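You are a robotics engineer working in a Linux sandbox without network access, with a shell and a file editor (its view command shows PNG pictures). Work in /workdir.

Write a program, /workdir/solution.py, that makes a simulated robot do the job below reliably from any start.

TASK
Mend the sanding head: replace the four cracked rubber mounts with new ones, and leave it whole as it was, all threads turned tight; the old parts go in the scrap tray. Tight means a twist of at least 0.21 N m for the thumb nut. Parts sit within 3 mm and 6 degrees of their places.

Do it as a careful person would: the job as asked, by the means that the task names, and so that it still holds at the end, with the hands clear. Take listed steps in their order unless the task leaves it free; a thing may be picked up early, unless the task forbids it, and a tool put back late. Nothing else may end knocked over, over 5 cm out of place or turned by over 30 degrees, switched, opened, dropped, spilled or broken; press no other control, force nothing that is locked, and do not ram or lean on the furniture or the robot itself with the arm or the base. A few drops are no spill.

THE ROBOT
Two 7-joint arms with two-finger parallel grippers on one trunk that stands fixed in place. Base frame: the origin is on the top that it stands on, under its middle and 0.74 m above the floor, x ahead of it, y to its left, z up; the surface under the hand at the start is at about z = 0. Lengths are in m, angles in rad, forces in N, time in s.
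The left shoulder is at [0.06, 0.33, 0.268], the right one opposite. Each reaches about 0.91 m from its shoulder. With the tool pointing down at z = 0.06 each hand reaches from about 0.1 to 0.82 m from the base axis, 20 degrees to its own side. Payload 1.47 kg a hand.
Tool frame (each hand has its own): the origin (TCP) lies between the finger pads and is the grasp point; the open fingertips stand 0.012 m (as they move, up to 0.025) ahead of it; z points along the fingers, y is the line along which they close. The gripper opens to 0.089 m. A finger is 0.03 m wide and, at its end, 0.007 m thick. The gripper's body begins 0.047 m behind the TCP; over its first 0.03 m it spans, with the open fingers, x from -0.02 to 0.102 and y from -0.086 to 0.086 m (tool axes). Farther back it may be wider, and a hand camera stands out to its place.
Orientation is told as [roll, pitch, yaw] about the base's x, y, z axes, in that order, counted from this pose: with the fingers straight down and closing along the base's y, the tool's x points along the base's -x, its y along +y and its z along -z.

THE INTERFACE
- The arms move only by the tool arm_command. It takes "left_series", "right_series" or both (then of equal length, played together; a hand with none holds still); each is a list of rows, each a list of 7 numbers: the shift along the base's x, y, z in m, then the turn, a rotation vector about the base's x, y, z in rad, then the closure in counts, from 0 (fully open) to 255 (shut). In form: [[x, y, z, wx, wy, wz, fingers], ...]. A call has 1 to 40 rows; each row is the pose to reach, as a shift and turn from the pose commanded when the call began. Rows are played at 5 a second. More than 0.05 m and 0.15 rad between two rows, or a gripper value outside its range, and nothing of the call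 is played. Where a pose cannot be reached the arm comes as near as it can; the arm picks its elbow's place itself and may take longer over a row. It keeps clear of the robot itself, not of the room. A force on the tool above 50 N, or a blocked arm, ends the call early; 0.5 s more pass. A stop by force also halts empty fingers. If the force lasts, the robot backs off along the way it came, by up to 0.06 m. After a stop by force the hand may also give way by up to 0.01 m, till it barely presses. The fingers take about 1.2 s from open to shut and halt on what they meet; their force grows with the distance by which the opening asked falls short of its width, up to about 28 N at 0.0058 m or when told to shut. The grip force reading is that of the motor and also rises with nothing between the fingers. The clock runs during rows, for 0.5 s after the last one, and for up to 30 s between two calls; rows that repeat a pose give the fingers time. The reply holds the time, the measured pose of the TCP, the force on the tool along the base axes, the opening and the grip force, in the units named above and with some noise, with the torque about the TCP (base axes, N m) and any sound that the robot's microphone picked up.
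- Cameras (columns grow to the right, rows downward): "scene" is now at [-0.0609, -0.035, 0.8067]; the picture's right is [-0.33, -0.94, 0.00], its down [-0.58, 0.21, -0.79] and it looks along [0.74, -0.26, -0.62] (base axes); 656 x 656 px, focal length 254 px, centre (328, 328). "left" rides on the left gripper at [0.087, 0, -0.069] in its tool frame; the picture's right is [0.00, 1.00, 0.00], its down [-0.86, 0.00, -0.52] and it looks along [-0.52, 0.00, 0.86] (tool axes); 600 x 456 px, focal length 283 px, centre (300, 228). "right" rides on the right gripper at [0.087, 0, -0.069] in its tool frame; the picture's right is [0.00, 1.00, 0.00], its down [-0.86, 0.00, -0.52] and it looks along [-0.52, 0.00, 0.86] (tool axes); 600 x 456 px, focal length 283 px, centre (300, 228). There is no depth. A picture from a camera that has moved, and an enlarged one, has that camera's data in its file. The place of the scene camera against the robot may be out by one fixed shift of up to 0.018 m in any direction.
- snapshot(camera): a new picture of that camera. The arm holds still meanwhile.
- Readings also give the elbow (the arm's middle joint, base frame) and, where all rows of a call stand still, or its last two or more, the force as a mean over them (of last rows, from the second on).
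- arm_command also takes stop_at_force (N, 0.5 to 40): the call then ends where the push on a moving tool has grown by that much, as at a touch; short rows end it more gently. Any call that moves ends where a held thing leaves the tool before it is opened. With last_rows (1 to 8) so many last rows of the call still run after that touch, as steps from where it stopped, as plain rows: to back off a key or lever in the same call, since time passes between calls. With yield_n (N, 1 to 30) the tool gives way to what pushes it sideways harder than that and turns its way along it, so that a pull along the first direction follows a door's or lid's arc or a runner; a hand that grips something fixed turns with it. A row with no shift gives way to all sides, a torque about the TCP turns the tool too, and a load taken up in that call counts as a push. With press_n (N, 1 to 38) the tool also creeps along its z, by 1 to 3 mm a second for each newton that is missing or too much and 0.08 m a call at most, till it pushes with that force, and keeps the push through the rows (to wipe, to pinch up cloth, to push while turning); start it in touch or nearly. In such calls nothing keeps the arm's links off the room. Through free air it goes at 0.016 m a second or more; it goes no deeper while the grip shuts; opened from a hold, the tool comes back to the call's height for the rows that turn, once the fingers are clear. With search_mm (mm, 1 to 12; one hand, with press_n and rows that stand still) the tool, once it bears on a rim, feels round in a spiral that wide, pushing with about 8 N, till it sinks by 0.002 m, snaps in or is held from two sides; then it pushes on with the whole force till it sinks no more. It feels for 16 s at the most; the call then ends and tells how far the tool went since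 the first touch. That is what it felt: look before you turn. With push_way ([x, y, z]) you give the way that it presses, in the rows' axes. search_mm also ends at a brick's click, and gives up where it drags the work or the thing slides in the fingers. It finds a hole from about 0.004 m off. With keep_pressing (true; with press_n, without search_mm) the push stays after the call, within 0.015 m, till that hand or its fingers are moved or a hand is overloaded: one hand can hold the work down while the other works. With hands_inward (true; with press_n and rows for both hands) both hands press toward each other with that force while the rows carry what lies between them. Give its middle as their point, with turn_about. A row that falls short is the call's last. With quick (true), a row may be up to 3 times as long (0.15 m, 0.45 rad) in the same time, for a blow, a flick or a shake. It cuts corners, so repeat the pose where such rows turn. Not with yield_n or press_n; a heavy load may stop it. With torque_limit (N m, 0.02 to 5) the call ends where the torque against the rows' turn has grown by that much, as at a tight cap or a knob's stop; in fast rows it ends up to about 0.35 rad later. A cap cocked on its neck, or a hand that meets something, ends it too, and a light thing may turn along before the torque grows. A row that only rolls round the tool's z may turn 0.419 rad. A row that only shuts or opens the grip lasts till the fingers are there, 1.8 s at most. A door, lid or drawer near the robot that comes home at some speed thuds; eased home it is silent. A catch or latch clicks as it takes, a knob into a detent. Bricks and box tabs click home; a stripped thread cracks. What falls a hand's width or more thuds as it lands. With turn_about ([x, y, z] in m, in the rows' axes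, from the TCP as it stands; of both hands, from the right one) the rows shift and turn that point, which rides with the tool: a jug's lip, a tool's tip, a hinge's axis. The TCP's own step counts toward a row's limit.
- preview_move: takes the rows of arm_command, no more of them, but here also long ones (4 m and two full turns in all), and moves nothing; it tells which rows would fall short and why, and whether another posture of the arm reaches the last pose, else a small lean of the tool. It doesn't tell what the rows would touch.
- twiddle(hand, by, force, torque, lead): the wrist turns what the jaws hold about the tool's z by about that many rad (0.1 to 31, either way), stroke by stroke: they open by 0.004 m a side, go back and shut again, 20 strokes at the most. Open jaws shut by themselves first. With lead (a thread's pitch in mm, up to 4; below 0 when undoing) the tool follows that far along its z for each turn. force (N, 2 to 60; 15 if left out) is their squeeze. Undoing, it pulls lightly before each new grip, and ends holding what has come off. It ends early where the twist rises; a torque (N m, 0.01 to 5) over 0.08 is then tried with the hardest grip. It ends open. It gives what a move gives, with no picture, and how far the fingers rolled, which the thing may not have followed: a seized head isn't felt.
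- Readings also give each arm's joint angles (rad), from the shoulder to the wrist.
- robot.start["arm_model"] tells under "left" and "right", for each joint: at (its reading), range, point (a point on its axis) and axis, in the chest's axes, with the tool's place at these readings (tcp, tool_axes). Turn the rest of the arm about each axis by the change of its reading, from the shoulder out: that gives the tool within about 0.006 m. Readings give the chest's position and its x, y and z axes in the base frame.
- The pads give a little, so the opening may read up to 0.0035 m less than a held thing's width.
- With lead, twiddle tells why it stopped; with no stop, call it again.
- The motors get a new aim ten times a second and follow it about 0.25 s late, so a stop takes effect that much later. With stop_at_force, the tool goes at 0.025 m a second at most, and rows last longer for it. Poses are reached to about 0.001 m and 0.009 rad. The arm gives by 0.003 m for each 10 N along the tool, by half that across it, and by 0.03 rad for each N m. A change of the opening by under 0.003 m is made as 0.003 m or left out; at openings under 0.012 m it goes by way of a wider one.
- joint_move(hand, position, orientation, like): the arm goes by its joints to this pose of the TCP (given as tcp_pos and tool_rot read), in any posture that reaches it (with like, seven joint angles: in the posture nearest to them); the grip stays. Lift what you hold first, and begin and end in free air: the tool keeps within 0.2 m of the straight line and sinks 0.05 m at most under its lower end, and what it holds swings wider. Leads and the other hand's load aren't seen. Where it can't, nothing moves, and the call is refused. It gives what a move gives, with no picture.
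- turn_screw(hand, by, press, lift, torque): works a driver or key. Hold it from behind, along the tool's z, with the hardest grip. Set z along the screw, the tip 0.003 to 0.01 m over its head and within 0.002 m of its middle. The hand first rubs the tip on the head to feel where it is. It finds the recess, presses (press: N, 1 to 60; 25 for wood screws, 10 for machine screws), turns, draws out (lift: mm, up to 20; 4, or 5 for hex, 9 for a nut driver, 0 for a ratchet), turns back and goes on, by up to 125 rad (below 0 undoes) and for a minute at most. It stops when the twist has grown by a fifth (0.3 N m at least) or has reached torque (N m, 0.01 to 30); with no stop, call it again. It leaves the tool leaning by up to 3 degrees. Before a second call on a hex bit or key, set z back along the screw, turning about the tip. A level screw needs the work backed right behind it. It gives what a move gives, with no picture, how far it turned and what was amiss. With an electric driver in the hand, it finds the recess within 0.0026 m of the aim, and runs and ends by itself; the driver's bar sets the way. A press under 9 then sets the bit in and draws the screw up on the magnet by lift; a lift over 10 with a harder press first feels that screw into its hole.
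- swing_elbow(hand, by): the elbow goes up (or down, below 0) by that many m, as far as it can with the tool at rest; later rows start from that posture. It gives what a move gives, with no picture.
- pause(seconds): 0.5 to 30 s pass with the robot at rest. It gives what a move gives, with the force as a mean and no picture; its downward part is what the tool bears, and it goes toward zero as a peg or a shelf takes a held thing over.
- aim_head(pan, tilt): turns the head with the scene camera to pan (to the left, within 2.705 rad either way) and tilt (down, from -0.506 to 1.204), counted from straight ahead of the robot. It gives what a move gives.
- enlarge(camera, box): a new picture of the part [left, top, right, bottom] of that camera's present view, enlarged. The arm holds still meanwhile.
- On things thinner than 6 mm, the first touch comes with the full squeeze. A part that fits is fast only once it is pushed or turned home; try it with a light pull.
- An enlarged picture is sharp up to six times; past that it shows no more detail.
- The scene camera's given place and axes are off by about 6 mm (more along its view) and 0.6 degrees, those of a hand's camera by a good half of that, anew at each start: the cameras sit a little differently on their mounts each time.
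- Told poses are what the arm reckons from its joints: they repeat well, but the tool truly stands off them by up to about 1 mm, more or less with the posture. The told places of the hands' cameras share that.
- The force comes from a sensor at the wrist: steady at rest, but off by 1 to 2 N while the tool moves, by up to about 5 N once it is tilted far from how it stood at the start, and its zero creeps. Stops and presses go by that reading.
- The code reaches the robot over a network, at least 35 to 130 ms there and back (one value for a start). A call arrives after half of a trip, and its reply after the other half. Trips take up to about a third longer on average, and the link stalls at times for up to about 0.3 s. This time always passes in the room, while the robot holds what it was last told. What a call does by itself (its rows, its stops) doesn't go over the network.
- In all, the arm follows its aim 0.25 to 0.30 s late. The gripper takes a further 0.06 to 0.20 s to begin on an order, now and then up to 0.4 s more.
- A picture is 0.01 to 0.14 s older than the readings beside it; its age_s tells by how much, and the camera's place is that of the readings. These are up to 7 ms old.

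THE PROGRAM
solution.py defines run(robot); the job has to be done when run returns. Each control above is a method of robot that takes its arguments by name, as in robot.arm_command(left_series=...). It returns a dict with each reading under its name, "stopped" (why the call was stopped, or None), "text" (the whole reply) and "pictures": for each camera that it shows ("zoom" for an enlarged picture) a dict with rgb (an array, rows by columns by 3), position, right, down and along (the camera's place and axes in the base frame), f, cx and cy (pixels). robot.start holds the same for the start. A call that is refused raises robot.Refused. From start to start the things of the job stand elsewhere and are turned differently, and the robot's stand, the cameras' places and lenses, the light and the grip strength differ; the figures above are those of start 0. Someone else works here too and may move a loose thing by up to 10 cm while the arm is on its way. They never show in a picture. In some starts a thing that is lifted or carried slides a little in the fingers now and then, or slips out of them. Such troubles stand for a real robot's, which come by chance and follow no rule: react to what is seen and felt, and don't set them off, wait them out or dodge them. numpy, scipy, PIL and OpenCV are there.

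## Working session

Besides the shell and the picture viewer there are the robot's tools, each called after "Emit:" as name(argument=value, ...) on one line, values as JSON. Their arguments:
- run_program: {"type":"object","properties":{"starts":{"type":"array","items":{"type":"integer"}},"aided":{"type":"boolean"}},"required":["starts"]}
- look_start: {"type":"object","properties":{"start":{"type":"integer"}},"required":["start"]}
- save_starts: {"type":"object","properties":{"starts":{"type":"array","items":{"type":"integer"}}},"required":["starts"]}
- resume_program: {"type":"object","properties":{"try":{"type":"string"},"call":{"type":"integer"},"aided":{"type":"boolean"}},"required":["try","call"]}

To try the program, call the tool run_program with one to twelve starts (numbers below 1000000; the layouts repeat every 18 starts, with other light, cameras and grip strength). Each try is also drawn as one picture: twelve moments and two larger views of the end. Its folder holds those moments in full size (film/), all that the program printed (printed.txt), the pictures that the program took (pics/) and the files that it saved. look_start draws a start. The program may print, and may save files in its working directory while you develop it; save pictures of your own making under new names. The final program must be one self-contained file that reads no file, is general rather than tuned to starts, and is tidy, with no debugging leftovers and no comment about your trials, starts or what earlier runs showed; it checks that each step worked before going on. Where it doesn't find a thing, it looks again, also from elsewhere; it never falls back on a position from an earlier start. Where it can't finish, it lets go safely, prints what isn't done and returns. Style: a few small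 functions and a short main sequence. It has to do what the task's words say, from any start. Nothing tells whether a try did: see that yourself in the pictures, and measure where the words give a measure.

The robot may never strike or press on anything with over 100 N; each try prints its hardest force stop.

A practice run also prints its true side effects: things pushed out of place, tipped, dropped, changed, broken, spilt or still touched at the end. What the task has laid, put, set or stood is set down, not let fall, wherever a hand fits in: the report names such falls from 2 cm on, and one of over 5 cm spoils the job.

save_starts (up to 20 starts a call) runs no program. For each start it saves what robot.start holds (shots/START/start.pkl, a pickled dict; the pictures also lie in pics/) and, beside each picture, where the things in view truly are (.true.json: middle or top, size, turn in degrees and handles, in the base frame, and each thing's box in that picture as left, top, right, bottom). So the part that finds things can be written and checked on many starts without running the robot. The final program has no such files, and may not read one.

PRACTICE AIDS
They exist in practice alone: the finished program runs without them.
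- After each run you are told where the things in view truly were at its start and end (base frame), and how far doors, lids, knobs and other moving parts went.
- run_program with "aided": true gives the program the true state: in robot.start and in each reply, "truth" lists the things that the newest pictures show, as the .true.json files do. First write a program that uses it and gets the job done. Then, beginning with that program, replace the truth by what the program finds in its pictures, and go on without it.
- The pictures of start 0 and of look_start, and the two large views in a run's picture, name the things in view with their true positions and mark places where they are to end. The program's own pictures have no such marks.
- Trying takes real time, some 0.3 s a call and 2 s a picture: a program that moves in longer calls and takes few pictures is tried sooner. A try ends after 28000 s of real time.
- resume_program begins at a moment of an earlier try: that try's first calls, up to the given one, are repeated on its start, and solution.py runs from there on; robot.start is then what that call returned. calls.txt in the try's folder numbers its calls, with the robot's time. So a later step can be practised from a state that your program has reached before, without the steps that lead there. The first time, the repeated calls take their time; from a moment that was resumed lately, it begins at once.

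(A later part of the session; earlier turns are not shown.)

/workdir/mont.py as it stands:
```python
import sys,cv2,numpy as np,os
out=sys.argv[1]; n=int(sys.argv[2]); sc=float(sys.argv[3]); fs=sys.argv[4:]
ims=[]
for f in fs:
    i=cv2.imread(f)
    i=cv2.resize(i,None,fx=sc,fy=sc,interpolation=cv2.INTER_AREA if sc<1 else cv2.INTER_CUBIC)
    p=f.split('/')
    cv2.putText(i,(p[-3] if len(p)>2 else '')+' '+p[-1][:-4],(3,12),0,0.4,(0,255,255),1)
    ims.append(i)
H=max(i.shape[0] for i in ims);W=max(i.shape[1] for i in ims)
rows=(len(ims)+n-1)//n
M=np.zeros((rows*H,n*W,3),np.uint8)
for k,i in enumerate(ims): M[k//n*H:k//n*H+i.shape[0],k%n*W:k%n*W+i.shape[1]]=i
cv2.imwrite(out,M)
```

Emit:
run_program(starts=[1019,1020,1021,1022,1023,1024,1026,1027,1028,1029,1030,1031])

```text
start 1019: the program ran to its end; ended at 1150 s after 487 calls; force stops 0; side effects: none; picture: runs/043_start1019/film.png
truly, at the start (base frame, m): new rubber mount middle [0.353, -0.331, 0.028], turned -45.0 degrees; new rubber mount middle [0.385, -0.299, 0.028], turned -45.0 degrees; new rubber mount middle [0.416, -0.267, 0.028], turned -45.0 degrees; new rubber mount middle [0.448, -0.236, 0.028], turned -45.0 degrees; pad plate middle [0.506, -0.414, 0.109], turned -45.0 degrees; sanding pad middle [0.506, -0.414, 0.124], turned -45.0 degrees; cracked rubber mount middle [0.474, -0.357, 0.092], turned -45.0 degrees; scrap tray top [0.593, -0.554, 0.004], turned 147.0 degrees; spares block middle [0.386, -0.269, 0.008], turned -45.0 degrees; leaflet middle [0.693, -0.246, 0.133], turned -46.0 degrees
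truly, at the end (base frame, m): new rubber mount middle [0.449, -0.383, 0.092], turned -45.0 degrees; new rubber mount middle [0.562, -0.445, 0.092], turned 135.0 degrees; new rubber mount middle [0.474, -0.357, 0.092], turned -60.0 degrees; new rubber mount middle [0.536, -0.47, 0.092], turned -60.0 degrees; pad plate middle [0.505, -0.414, 0.109], turned -45.0 degrees; sanding pad middle [0.505, -0.414, 0.124], turned -45.0 degrees; cracked rubber mount middle [0.593, -0.519, 0.022], turned -60.0 degrees; cracked rubber mount middle [0.559, -0.569, 0.022], turned 60.0 degrees; cracked rubber mount middle [0.626, -0.54, 0.022], turned -45.0 degrees; cracked rubber mount middle [0.593, -0.591, 0.022], turned -30.0 degrees; scrap tray top [0.593, -0.554, 0.004], turned 147.0 degrees; scrap tray middle [0.593, -0.554, 0.015], turned 147.0 degrees; walnut panel middle [0.696, -0.682, 0.047], turned -45.0 degrees; walnut panel middle [0.732, -0.647, 0.047], turned -45.0 degrees; cross bar middle [0.659, -0.734, 0.015], turned -45.0 degrees; cross bar middle [0.622, -0.771, 0.015], turned -45.0 degrees

start 1020: the program ran to its end; ended at 1127 s after 521 calls; force stops 0; side effects: none; picture: runs/043_start1020/film.png
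truly, at the start (base frame, m): new rubber mount middle [0.477, 0.208, 0.028], turned 36.0 degrees; new rubber mount middle [0.45, 0.244, 0.028], turned 36.0 degrees; new rubber mount middle [0.424, 0.28, 0.028], turned 36.0 degrees; new rubber mount middle [0.397, 0.317, 0.028], turned 36.0 degrees; pad plate middle [0.484, 0.435, 0.109], turned 45.0 degrees; sanding pad middle [0.484, 0.435, 0.124], turned 45.0 degrees; cracked rubber mount middle [0.453, 0.378, 0.092], turned 45.0 degrees; cracked rubber mount middle [0.428, 0.404, 0.092], turned 45.0 degrees; cracked rubber mount middle [0.515, 0.492, 0.092], turned 45.0 degrees; scrap tray top [0.639, 0.505, 0.004], turned 32.0 degrees; leaflet middle [0.295, 0.709, 0.133], turned 42.0 degrees; spares block middle [0.421, 0.25, 0.008], turned 36.0 degrees
truly, at the end (base frame, m): pad plate middle [0.485, 0.435, 0.109], turned 45.0 degrees; sanding pad middle [0.485, 0.435, 0.124], turned 45.0 degrees; cracked rubber mount middle [0.672, 0.492, 0.022], turned -120.0 degrees; cracked rubber mount middle [0.64, 0.542, 0.022], turned -15.0 degrees; cracked rubber mount middle [0.638, 0.471, 0.022], turned 30.0 degrees; cracked rubber mount middle [0.606, 0.521, 0.022], turned 120.0 degrees; scrap tray middle [0.639, 0.506, 0.015], turned 32.0 degrees; walnut panel middle [0.753, 0.626, 0.047], turned 45.0 degrees; walnut panel middle [0.718, 0.661, 0.047], turned 45.0 degrees; cross bar middle [0.805, 0.588, 0.015], turned 45.0 degrees; cross bar middle [0.841, 0.552, 0.015], turned 45.0 degrees; panel rack middle [0.7, 0.679, 0.012], turned 45.0 degrees; spares block middle [0.421, 0.25, 0.008], turned 36.0 degrees

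start 1021: the program ran to its end; ended at 1120 s after 448 calls; force stops 0; side effects: none; picture: runs/043_start1021/film.png
truly, at the start (base frame, m): new rubber mount middle [0.331, -0.321, 0.028], turned -50.0 degrees; new rubber mount middle [0.366, -0.292, 0.028], turned -50.0 degrees; new rubber mount middle [0.4, -0.263, 0.028], turned -50.0 degrees; new rubber mount middle [0.434, -0.233, 0.028], turned -50.0 degrees; pad plate middle [0.47, -0.378, 0.109], turned -45.0 degrees; sanding pad middle [0.47, -0.378, 0.124], turned -45.0 degrees; cracked rubber mount middle [0.414, -0.347, 0.092], turned -45.0 degrees; cracked rubber mount middle [0.439, -0.322, 0.092], turned -45.0 degrees; cracked rubber mount middle [0.501, -0.435, 0.092], turned -45.0 degrees; cracked rubber mount middle [0.527, -0.409, 0.092], turned -45.0 degrees; scrap tray top [0.569, -0.496, 0.004], turned 114.0 degrees; leaflet middle [0.683, -0.211, 0.133], turned -56.0 degrees; spares block middle [0.37, -0.262, 0.008], turned -50.0 degrees; scrap tray middle [0.569, -0.496, 0.015], turned 114.0 degrees; walnut panel middle [0.661, -0.647, 0.047], turned -45.0 degrees; walnut panel middle [0.696, -0.612, 0.047], turned -45.0 degrees
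truly, at the end (base frame, m): new rubber mount middle [0.502, -0.434, 0.092], turned 57.0 degrees; new rubber mount middle [0.439, -0.322, 0.092], turned -179.0 degrees; new rubber mount middle [0.527, -0.409, 0.092], turned -89.0 degrees; new rubber mount middle [0.413, -0.348, 0.092], turned -149.0 degrees; pad plate middle [0.47, -0.378, 0.109], turned -44.0 degrees; sanding pad middle [0.47, -0.378, 0.124], turned -44.0 degrees; cracked rubber mount middle [0.589, -0.466, 0.022], turned 45.0 degrees; cracked rubber mount middle [0.533, -0.49, 0.022], turned 105.0 degrees; cracked rubber mount middle [0.605, -0.502, 0.022], turned -166.0 degrees; cracked rubber mount middle [0.55, -0.527, 0.022], turned 135.0 degrees; scrap tray top [0.569, -0.496, 0.004], turned 114.0 degrees; scrap tray middle [0.569, -0.496, 0.015], turned 114.0 degrees; walnut panel middle [0.661, -0.647, 0.047], turned -45.0 degrees; walnut panel middle [0.696, -0.612, 0.047], turned -45.0 degrees; leaflet middle [0.683, -0.211, 0.133], turned -56.0 degrees; cross bar middle [0.624, -0.699, 0.015], turned -45.0 degrees

start 1022: the program ran to its end; ended at 1121 s after 520 calls; force stops 0; side effects: none; picture: runs/043_start1022/film.png
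truly, at the start (base frame, m): new rubber mount middle [0.503, 0.212, 0.028], turned 36.0 degrees; new rubber mount middle [0.476, 0.248, 0.028], turned 36.0 degrees; new rubber mount middle [0.449, 0.284, 0.028], turned 36.0 degrees; new rubber mount middle [0.423, 0.32, 0.028], turned 36.0 degrees; pad plate middle [0.484, 0.435, 0.109], turned 45.0 degrees; sanding pad middle [0.484, 0.435, 0.124], turned 45.0 degrees; cracked rubber mount middle [0.453, 0.378, 0.092], turned 45.0 degrees; cracked rubber mount middle [0.428, 0.404, 0.092], turned 45.0 degrees; cracked rubber mount middle [0.541, 0.466, 0.092], turned 45.0 degrees; scrap tray top [0.627, 0.558, 0.004], turned 46.0 degrees; leaflet middle [0.336, 0.638, 0.133], turned 48.0 degrees; spares block middle [0.447, 0.254, 0.008], turned 36.0 degrees; scrap tray middle [0.627, 0.558, 0.015], turned 46.0 degrees
truly, at the end (base frame, m): pad plate middle [0.485, 0.435, 0.109], turned 45.0 degrees; sanding pad middle [0.485, 0.435, 0.124], turned 45.0 degrees; cracked rubber mount middle [0.591, 0.565, 0.022], turned -15.0 degrees; cracked rubber mount middle [0.635, 0.524, 0.022], turned 135.0 degrees; cracked rubber mount middle [0.618, 0.595, 0.022], turned 0.0 degrees; cracked rubber mount middle [0.662, 0.552, 0.022], turned -15.0 degrees; scrap tray top [0.627, 0.558, 0.004], turned 46.0 degrees; scrap tray middle [0.627, 0.558, 0.015], turned 46.0 degrees; walnut panel middle [0.753, 0.626, 0.047], turned 45.0 degrees; walnut panel middle [0.718, 0.661, 0.047], turned 45.0 degrees; cross bar middle [0.805, 0.588, 0.015], turned 45.0 degrees; cross bar middle [0.841, 0.552, 0.015], turned 45.0 degrees; panel rack middle [0.7, 0.679, 0.012], turned 45.0 degrees; spares block middle [0.447, 0.254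, 0.008], turned 36.0 degrees; leaflet middle [0.336, 0.638, 0.133], turned 48.0 degrees

start 1023: the program ran to its end; ended at 1135 s after 512 calls; force stops 0; side effects: none; picture: runs/043_start1023/film.png
truly, at the start (base frame, m): new rubber mount middle [0.541, 0.259, 0.028], turned 67.0 degrees; new rubber mount middle [0.5, 0.276, 0.028], turned 67.0 degrees; new rubber mount middle [0.458, 0.294, 0.028], turned 67.0 degrees; new rubber mount middle [0.417, 0.311, 0.028], turned 67.0 degrees; pad plate middle [0.484, 0.435, 0.109], turned 45.0 degrees; sanding pad middle [0.484, 0.435, 0.124], turned 45.0 degrees; cracked rubber mount middle [0.515, 0.492, 0.092], turned 45.0 degrees; scrap tray top [0.667, 0.485, 0.004], turned -42.0 degrees; leaflet middle [0.369, 0.593, 0.133], turned 41.0 degrees; spares block middle [0.471, 0.267, 0.008], turned 67.0 degrees
truly, at the end (base frame, m): pad plate middle [0.485, 0.435, 0.109], turned 45.0 degrees; sanding pad middle [0.485, 0.435, 0.124], turned 45.0 degrees; cracked rubber mount middle [0.632, 0.476, 0.022], turned 45.0 degrees; cracked rubber mount middle [0.672, 0.521, 0.022], turned 30.0 degrees; scrap tray middle [0.667, 0.486, 0.015], turned -42.0 degrees; walnut panel middle [0.682, 0.697, 0.047], turned 45.0 degrees; panel rack middle [0.7, 0.679, 0.012], turned 45.0 degrees; spares block middle [0.471, 0.267, 0.008], turned 67.0 degrees; leaflet middle [0.369, 0.593, 0.133], turned 41.0 degrees; walnut panel middle [0.647, 0.732, 0.047], turned 45.0 degrees

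start 1024: the program ran to its end; ended at 1113 s after 481 calls; force stops 0; side effects: none; picture: runs/043_start1024/film.png
truly, at the start (base frame, m): new rubber mount middle [0.359, -0.329, 0.028], turned -65.0 degrees; new rubber mount middle [0.4, -0.31, 0.028], turned -65.0 degrees; new rubber mount middle [0.441, -0.291, 0.028], turned -65.0 degrees; new rubber mount middle [0.481, -0.272, 0.028], turned -65.0 degrees; pad plate middle [0.506, -0.414, 0.109], turned -45.0 degrees; sanding pad middle [0.506, -0.414, 0.124], turned -45.0 degrees; cracked rubber mount middle [0.449, -0.383, 0.092], turned -45.0 degrees; cracked rubber mount middle [0.537, -0.47, 0.092], turned -45.0 degrees; scrap tray top [0.58, -0.565, 0.004], turned -63.0 degrees; leaflet middle [0.693, -0.237, 0.133], turned -39.0 degrees; scrap tray middle [0.58, -0.565, 0.015], turned -63.0 degrees; spares block middle [0.412, -0.282, 0.008], turned -65.0 degrees
truly, at the end (base frame, m): new rubber mount middle [0.449, -0.382, 0.092], turned 33.0 degrees; new rubber mount middle [0.475, -0.357, 0.092], turned 46.0 degrees; new rubber mount middle [0.537, -0.47, 0.092], turned 30.0 degrees; pad plate middle [0.506, -0.413, 0.109], turned -45.0 degrees; sanding pad middle [0.506, -0.413, 0.125], turned -45.0 degrees; cracked rubber mount middle [0.562, -0.595, 0.022], turned 96.0 degrees; cracked rubber mount middle [0.615, -0.568, 0.022], turned -167.0 degrees; cracked rubber mount middle [0.544, -0.559, 0.022], turned 143.0 degrees; cracked rubber mount middle [0.597, -0.532, 0.022], turned 15.0 degrees; scrap tray top [0.58, -0.565, 0.004], turned -63.0 degrees; scrap tray middle [0.58, -0.565, 0.015], turned -63.0 degrees; walnut panel middle [0.696, -0.682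, 0.047], turned -45.0 degrees; walnut panel middle [0.732, -0.647, 0.047], turned -45.0 degrees; cross bar middle [0.659, -0.734, 0.015], turned -45.0 degrees; cross bar middle [0.622, -0.771, 0.015], turned -45.0 degrees; walnut panel middle [0.767, -0.612, 0.047], turned -45.0 degrees

start 1026: the program ran to its end; ended at 1043 s after 439 calls; force stops 0; side effects: none; picture: runs/043_start1026/film.png
truly, at the start (base frame, m): new rubber mount middle [0.39, -0.343, 0.028], turned -35.0 degrees; new rubber mount middle [0.416, -0.307, 0.028], turned -35.0 degrees; new rubber mount middle [0.442, -0.27, 0.028], turned -35.0 degrees; new rubber mount middle [0.469, -0.233, 0.028], turned -35.0 degrees; pad plate middle [0.506, -0.414, 0.109], turned -45.0 degrees; sanding pad middle [0.506, -0.414, 0.124], turned -45.0 degrees; cracked rubber mount middle [0.449, -0.383, 0.092], turned -45.0 degrees; cracked rubber mount middle [0.474, -0.357, 0.092], turned -45.0 degrees; cracked rubber mount middle [0.562, -0.445, 0.092], turned -45.0 degrees; scrap tray top [0.667, -0.493, 0.004], turned 127.0 degrees; spares block middle [0.413, -0.277, 0.008], turned -35.0 degrees; leaflet middle [0.743, -0.223, 0.133], turned -38.0 degrees; scrap tray middle [0.667, -0.493, 0.015], turned 127.0 degrees; leaflet middle [0.529, 0.077, 0.811], turned -45.0 degrees
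truly, at the end (base frame, m): new rubber mount middle [0.537, -0.471, 0.092], turned 60.0 degrees; new rubber mount middle [0.475, -0.357, 0.092], turned -90.0 degrees; new rubber mount middle [0.562, -0.445, 0.092], turned -45.0 degrees; new rubber mount middle [0.449, -0.383, 0.092], turned -76.0 degrees; pad plate middle [0.506, -0.414, 0.109], turned -45.0 degrees; sanding pad middle [0.506, -0.414, 0.124], turned -45.0 degrees; cracked rubber mount middle [0.656, -0.527, 0.022], turned -165.0 degrees; cracked rubber mount middle [0.703, -0.491, 0.022], turned -59.0 degrees; cracked rubber mount middle [0.631, -0.496, 0.022], turned 30.0 degrees; cracked rubber mount middle [0.68, -0.46, 0.022], turned -45.0 degrees; scrap tray top [0.667, -0.493, 0.004], turned 127.0 degrees; walnut panel middle [0.696, -0.682, 0.047], turned -45.0 degrees; scrap tray middle [0.667, -0.493, 0.015], turned 127.0 degrees; walnut panel middle [0.732, -0.647, 0.047], turned -45.0 degrees; cross bar middle [0.659, -0.734, 0.015], turned -45.0 degrees; cross bar middle [0.622, -0.771, 0.015], turned -45.0 degrees

start 1027: the program ran to its end; ended at 1163 s after 531 calls; force stops 0; side effects: none; picture: runs/043_start1027/film.png
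truly, at the start (base frame, m): new rubber mount middle [0.467, 0.289, 0.028], turned 52.0 degrees; new rubber mount middle [0.432, 0.317, 0.028], turned 52.0 degrees; new rubber mount middle [0.396, 0.345, 0.028], turned 52.0 degrees; new rubber mount middle [0.361, 0.372, 0.028], turned 52.0 degrees; pad plate middle [0.484, 0.435, 0.109], turned 45.0 degrees; sanding pad middle [0.484, 0.435, 0.124], turned 45.0 degrees; cracked rubber mount middle [0.453, 0.378, 0.092], turned 45.0 degrees; cracked rubber mount middle [0.428, 0.404, 0.092], turned 45.0 degrees; cracked rubber mount middle [0.515, 0.492, 0.092], turned 45.0 degrees; scrap tray top [0.656, 0.525, 0.004], turned 38.0 degrees; leaflet middle [0.371, 0.578, 0.133], turned 46.0 degrees; spares block middle [0.401, 0.315, 0.008], turned 52.0 degrees; leaflet middle [-0.006, 0.459, 0.811], turned 45.0 degrees
truly, at the end (base frame, m): pad plate middle [0.485, 0.435, 0.109], turned 45.0 degrees; sanding pad middle [0.485, 0.435, 0.124], turned 45.0 degrees; cracked rubber mount middle [0.621, 0.536, 0.022], turned 105.0 degrees; cracked rubber mount middle [0.659, 0.489, 0.022], turned 135.0 degrees; cracked rubber mount middle [0.653, 0.562, 0.022], turned -15.0 degrees; cracked rubber mount middle [0.689, 0.513, 0.022], turned -30.0 degrees; scrap tray top [0.656, 0.525, 0.004], turned 38.0 degrees; scrap tray middle [0.656, 0.525, 0.015], turned 38.0 degrees; walnut panel middle [0.753, 0.626, 0.047], turned 45.0 degrees; walnut panel middle [0.718, 0.661, 0.047], turned 45.0 degrees; cross bar middle [0.805, 0.588, 0.015], turned 45.0 degrees; cross bar middle [0.841, 0.552, 0.015], turned 45.0 degrees; panel rack middle [0.7, 0.679, 0.012], turned 45.0 degrees; leaflet middle [0.371, 0.578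, 0.133], turned 46.0 degrees; spares block middle [0.402, 0.315, 0.008], turned 52.0 degrees

start 1028: the program ran to its end; ended at 1118 s after 510 calls; force stops 0; side effects: none; picture: runs/043_start1028/film.png
truly, at the start (base frame, m): new rubber mount middle [0.54, 0.275, 0.028], turned 61.0 degrees; new rubber mount middle [0.501, 0.297, 0.028], turned 61.0 degrees; new rubber mount middle [0.462, 0.319, 0.028], turned 61.0 degrees; new rubber mount middle [0.422, 0.341, 0.028], turned 61.0 degrees; pad plate middle [0.484, 0.435, 0.109], turned 45.0 degrees; sanding pad middle [0.484, 0.435, 0.124], turned 45.0 degrees; cracked rubber mount middle [0.453, 0.378, 0.092], turned 45.0 degrees; cracked rubber mount middle [0.428, 0.404, 0.092], turned 45.0 degrees; scrap tray top [0.588, 0.56, 0.004], turned -82.0 degrees; spares block middle [0.472, 0.291, 0.008], turned 61.0 degrees
truly, at the end (base frame, m): pad plate middle [0.484, 0.434, 0.109], turned 45.0 degrees; sanding pad middle [0.484, 0.434, 0.124], turned 45.0 degrees; cracked rubber mount middle [0.615, 0.583, 0.022], turned -150.0 degrees; cracked rubber mount middle [0.556, 0.575, 0.022], turned -180.0 degrees; cracked rubber mount middle [0.62, 0.543, 0.022], turned -15.0 degrees; scrap tray middle [0.588, 0.56, 0.015], turned -82.0 degrees; walnut panel middle [0.753, 0.626, 0.047], turned 45.0 degrees; walnut panel middle [0.718, 0.661, 0.047], turned 45.0 degrees; cross bar middle [0.805, 0.588, 0.015], turned 45.0 degrees; cross bar middle [0.841, 0.552, 0.015], turned 45.0 degrees; spares block middle [0.472, 0.291, 0.008], turned 61.0 degrees; panel rack middle [0.7, 0.679, 0.012], turned 45.0 degrees

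start 1029: the program ran to its end; ended at 1142 s after 530 calls; force stops 0; side effects: none; picture: runs/043_start1029/film.png
truly, at the start (base frame, m): new rubber mount middle [0.46, 0.228, 0.028], turned 34.0 degrees; new rubber mount middle [0.435, 0.265, 0.028], turned 34.0 degrees; new rubber mount middle [0.409, 0.303, 0.028], turned 34.0 degrees; new rubber mount middle [0.384, 0.34, 0.028], turned 34.0 degrees; pad plate middle [0.484, 0.435, 0.109], turned 45.0 degrees; sanding pad middle [0.484, 0.435, 0.124], turned 45.0 degrees; cracked rubber mount middle [0.453, 0.378, 0.092], turned 45.0 degrees; cracked rubber mount middle [0.428, 0.404, 0.092], turned 45.0 degrees; cracked rubber mount middle [0.515, 0.492, 0.092], turned 45.0 degrees; scrap tray top [0.6, 0.567, 0.004], turned 54.0 degrees; leaflet middle [0.301, 0.653, 0.133], turned 38.0 degrees; spares block middle [0.405, 0.273, 0.008], turned 34.0 degrees; leaflet middle [-0.006, 0.459, 0.811], turned 45.0 degrees
truly, at the end (base frame, m): sanding pad middle [0.485, 0.435, 0.124], turned 45.0 degrees; cracked rubber mount middle [0.563, 0.57, 0.022], turned -15.0 degrees; cracked rubber mount middle [0.613, 0.534, 0.022], turned -135.0 degrees; cracked rubber mount middle [0.587, 0.601, 0.022], turned -15.0 degrees; cracked rubber mount middle [0.636, 0.566, 0.022], turned -120.0 degrees; scrap tray top [0.6, 0.567, 0.004], turned 54.0 degrees; scrap tray middle [0.6, 0.567, 0.015], turned 54.0 degrees; walnut panel middle [0.753, 0.626, 0.047], turned 45.0 degrees; walnut panel middle [0.718, 0.661, 0.047], turned 45.0 degrees; cross bar middle [0.805, 0.588, 0.015], turned 45.0 degrees; cross bar middle [0.841, 0.552, 0.015], turned 45.0 degrees; panel rack middle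 [0.7, 0.679, 0.012], turned 45.0 degrees; spares block middle [0.405, 0.273, 0.008], turned 34.0 degrees; leaflet middle [0.301, 0.653, 0.133], turned 38.0 degrees

start 1030: the program ran to its end; ended at 1048 s after 437 calls; force stops 0; side effects: none; picture: runs/043_start1030/film.png
truly, at the start (base frame, m): new rubber mount middle [0.274, -0.42, 0.028], turned -47.0 degrees; new rubber mount middle [0.307, -0.389, 0.028], turned -47.0 degrees; new rubber mount middle [0.339, -0.359, 0.028], turned -47.0 degrees; new rubber mount middle [0.372, -0.328, 0.028], turned -47.0 degrees; pad plate middle [0.506, -0.414, 0.109], turned -45.0 degrees; sanding pad middle [0.506, -0.414, 0.124], turned -45.0 degrees; cracked rubber mount middle [0.449, -0.383, 0.092], turned -45.0 degrees; scrap tray top [0.61, -0.56, 0.004], turned -40.0 degrees; leaflet middle [0.757, -0.207, 0.133], turned -49.0 degrees; spares block middle [0.309, -0.359, 0.008], turned -47.0 degrees; scrap tray middle [0.61, -0.56, 0.015], turned -40.0 degrees
truly, at the end (base frame, m): new rubber mount middle [0.536, -0.47, 0.092], turned -45.0 degrees; new rubber mount middle [0.448, -0.383, 0.092], turned -44.0 degrees; pad plate middle [0.506, -0.414, 0.109], turned -45.0 degrees; sanding pad middle [0.506, -0.414, 0.124], turned -45.0 degrees; cracked rubber mount middle [0.614, -0.524, 0.022], turned 45.0 degrees; cracked rubber mount middle [0.575, -0.569, 0.022], turned 45.0 degrees; cracked rubber mount middle [0.644, -0.55, 0.022], turned -45.0 degrees; cracked rubber mount middle [0.605, -0.596, 0.022], turned -45.0 degrees; scrap tray top [0.61, -0.56, 0.004], turned -40.0 degrees; scrap tray middle [0.61, -0.56, 0.015], turned -40.0 degrees; walnut panel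 middle [0.696, -0.682, 0.047], turned -45.0 degrees; walnut panel middle [0.732, -0.647, 0.047], turned -45.0 degrees; cross bar middle [0.659, -0.734, 0.015], turned -45.0 degrees; cross bar middle [0.622, -0.771, 0.015], turned -45.0 degrees; walnut panel middle [0.767, -0.612, 0.047], turned -45.0 degrees; panel rack middle [0.75, -0.629, 0.012], turned -45.0 degrees
truly, parts that move: light switch rocker turns from -7 (shut) to 7 (open) degrees: 7 at the start, 7 to 7 on the way, 7 at the end

start 1031: the program ran to its end; ended at 1072 s after 436 calls; force stops 0; side effects: none; picture: runs/043_start1031/film.png
truly, at the start (base frame, m): new rubber mount middle [0.351, -0.393, 0.028], turned -40.0 degrees; new rubber mount middle [0.38, -0.359, 0.028], turned -40.0 degrees; new rubber mount middle [0.409, -0.325, 0.028], turned -40.0 degrees; new rubber mount middle [0.438, -0.291, 0.028], turned -40.0 degrees; pad plate middle [0.506, -0.414, 0.109], turned -45.0 degrees; sanding pad middle [0.506, -0.414, 0.124], turned -45.0 degrees; cracked rubber mount middle [0.449, -0.383, 0.092], turned -45.0 degrees; cracked rubber mount middle [0.474, -0.357, 0.092], turned -45.0 degrees; cracked rubber mount middle [0.537, -0.47, 0.092], turned -45.0 degrees; scrap tray top [0.617, -0.55, 0.004], turned -52.0 degrees; spares block middle [0.379, -0.329, 0.008], turned -40.0 degrees; leaflet middle [0.705, -0.258, 0.133], turned -47.0 degrees
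truly, at the end (base frame, m): new rubber mount middle [0.449, -0.383, 0.092], turned -46.0 degrees; new rubber mount middle [0.474, -0.357, 0.092], turned 165.0 degrees; new rubber mount middle [0.562, -0.445, 0.092], turned -135.0 degrees; new rubber mount middle [0.537, -0.47, 0.092], turned 45.0 degrees; pad plate middle [0.506, -0.414, 0.109], turned -45.0 degrees; sanding pad middle [0.506, -0.414, 0.124], turned -45.0 degrees; cracked rubber mount middle [0.606, -0.585, 0.022], turned 135.0 degrees; cracked rubber mount middle [0.653, -0.547, 0.022], turned -165.0 degrees; cracked rubber mount middle [0.582, -0.553, 0.022], turned 75.0 degrees; cracked rubber mount middle [0.628, -0.515, 0.022], turned 45.0 degrees; scrap tray top [0.618, -0.551, 0.004], turned -52.0 degrees; scrap tray middle [0.618, -0.551, 0.015], turned -52.0 degrees; walnut panel middle [0.697, -0.682, 0.047], turned -45.0 degrees; walnut panel middle [0.732, -0.647, 0.047], turned -45.0 degrees; cross bar middle [0.659, -0.734, 0.015], turned -45.0 degrees; cross bar middle [0.622, -0.771, 0.015], turned -45.0 degrees
```

View /workdir/runs/043_start1023/film.png

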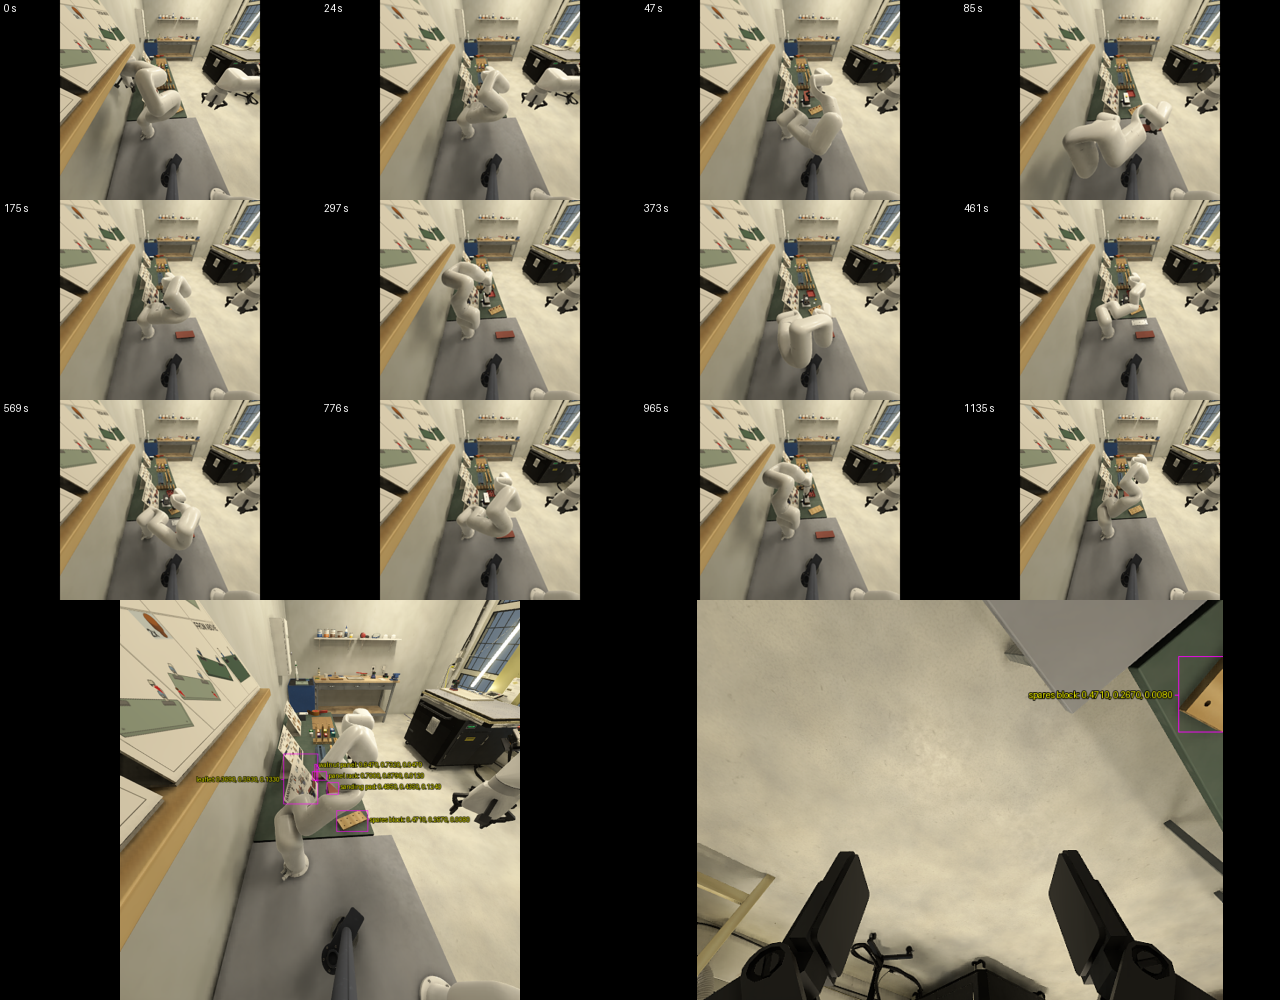

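```bash
cd /workdir; for s in 1019 1020 1021 1022 1023 1024 1026 1027 1028 1029 1030 1031; do echo "$s: printed [$(cat runs/043_start$s/printed.txt)] pics $(ls runs/043_start$s/pics/*.png | wc -l) : $(ls runs/043_start$s/pics/*.png | xargs -n1 basename | sed 's/.png//;s/_zoom/z/;s/_left/L/;s/_right/R/' | tail -n +12 | tr '\n' ' ')"; done; ls runs/043_start1023/film
```

```text
1019: printed [] pics 46 : 035z 038z 042z 046z 151z 162z 172z 183z 194z 206z 217z 229z 232z 235z 261z 264z 290z 293z 318z 322z 346z 353R 371z 395z 409R 412R 415R 418R 421R 424z 436z 439z 503z 511R 529z 
1020: printed [] pics 38 : 051z 056z 063z 067z 184z 195z 207z 221z 231z 242z 255z 268z 272z 276z 309z 312z 344z 348z 380z 384z 408z 415L 435z 463z 535z 544L 562z 
1021: printed [] pics 37 : 035z 038z 043z 147z 159z 170z 181z 192z 204z 214z 225z 228z 231z 257z 260z 284z 287z 313z 316z 340z 347R 366z 390z 459z 466R 487z 
1022: printed [] pics 37 : 049z 053z 059z 180z 194z 208z 218z 229z 243z 257z 269z 277z 281z 310z 314z 340z 345z 375z 379z 405z 413L 432z 456z 530z 539L 560z 
1023: printed [] pics 36 : 050z 056z 182z 196z 210z 224z 236z 248z 262z 275z 279z 283z 309z 312z 336z 340z 365z 368z 395z 403L 423z 446z 521z 529L 552z 
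1024: printed [] pics 46 : 035z 038z 042z 060R 063R 067R 071R 074R 078z 091z 094z 103R 196z 207z 218z 230z 240z 252z 263z 273z 276z 279z 302z 306z 330z 333z 357z 360z 386z 393R 411z 434z 498z 506R 525z 
1026: printed [] pics 37 : 035z 038z 042z 146z 158z 170z 182z 192z 203z 214z 224z 227z 231z 255z 258z 282z 285z 311z 314z 337z 345R 362z 386z 451z 459R 477z 
1027: printed [] pics 37 : 049z 054z 059z 183z 201z 216z 227z 237z 251z 265z 275z 280z 283z 314z 321z 346z 353z 385z 388z 417z 424L 444z 469z 543z 551L 572z 
1028: printed [] pics 37 : 051z 055z 061z 182z 195z 208z 221z 231z 242z 255z 268z 275z 279z 306z 309z 332z 337z 362z 365z 394z 403L 425z 448z 521z 530L 551z 
1029: printed [] pics 37 : 051z 056z 065z 188z 200z 212z 224z 236z 250z 263z 276z 283z 288z 317z 321z 352z 356z 384z 388z 417z 425L 445z 469z 541z 549L 572z 
1030: printed [] pics 38 : 035z 038z 042z 045z 149z 160z 171z 181z 192z 203z 213z 224z 227z 230z 253z 256z 282z 285z 308z 311z 334z 342R 359z 382z 447z 455R 473z 
1031: printed [] pics 37 : 035z 038z 042z 145z 156z 167z 179z 190z 200z 211z 223z 226z 229z 252z 255z 279z 282z 307z 310z 336z 343R 361z 384z 449z 456R 474z 
00_0s.png
01_24s.png
02_47s.png
03_85s.png
04_175s.png
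05_297s.png
06_373s.png
07_461s.png
08_569s.png
09_776s.png
10_965s.png
11_1135s.png
```

```bash
cd /workdir; r=runs/043_start; python3 mont.py /tmp/m1.png 6 0.4 ${r}1020/pics/268_zoom.png ${r}1022/pics/269_zoom.png ${r}1023/pics/275_zoom.png ${r}1027/pics/275_zoom.png ${r}1028/pics/268_zoom.png ${r}1029/pics/276_zoom.png  ${r}1020/pics/380_zoom.png ${r}1022/pics/375_zoom.png ${r}1023/pics/365_zoom.png ${r}1027/pics/385_zoom.png ${r}1028/pics/362_zoom.png ${r}1029/pics/384_zoom.png ${r}1020/pics/415_left.png ${r}1022/pics/413_left.png ${r}1023/pics/403_left.png ${r}1027/pics/424_left.png ${r}1028/pics/403_left.png ${r}1029/pics/425_left.png ${r}1020/pics/562_zoom.png ${r}1022/pics/560_zoom.png ${r}1023/pics/552_zoom.png ${r}1027/pics/572_zoom.png ${r}1028/pics/551_zoom.png ${r}1029/pics/572_zoom.png
p=${r}1019/pics; q=${r}1024/pics; python3 mont.py /tmp/m2.png 5 0.48 $p/395_zoom.png $p/409_right.png $p/412_right.png $p/424_zoom.png $p/439_zoom.png $q/060_right.png $q/063_right.png $q/071_right.png $q/078_zoom.png $q/103_right.png; sed -n 390,410p ${r}1019/calls.txt; sed -n 42,62p ${r}1024/calls.txt
```

```text
390 846.8 s arm_command
391 849.4 s arm_command
392 850.4 s arm_command
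393 852.1 s arm_command
394 855.3 s arm_command
395 856.4 s pause
396 856.5 s enlarge
397 857.4 s arm_command
398 858.5 s pause
399 858.7 s enlarge
400 862.0 s arm_command
401 863.5 s arm_command
402 870.0 s arm_command
403 872.0 s arm_command
404 873.5 s arm_command
405 874.9 s arm_command
406 876.5 s arm_command
407 879.3 s arm_command
408 880.1 s arm_command
409 882.2 s arm_command
410 883.2 s arm_command
42 59.9 s arm_command
43 62.2 s arm_command
44 64.2 s arm_command
45 65.2 s arm_command
46 66.2 s arm_command
47 70.7 s arm_command
48 71.8 s pause
49 71.8 s snapshot
50 74.4 s arm_command
51 75.5 s pause
52 75.5 s snapshot
53 78.7 s arm_command
54 79.7 s pause
55 79.8 s snapshot
56 83.0 s arm_command
57 84.0 s pause
58 84.1 s snapshot
59 87.2 s arm_command
60 88.3 s pause
61 88.3 s snapshot
62 93.0 s arm_command
```

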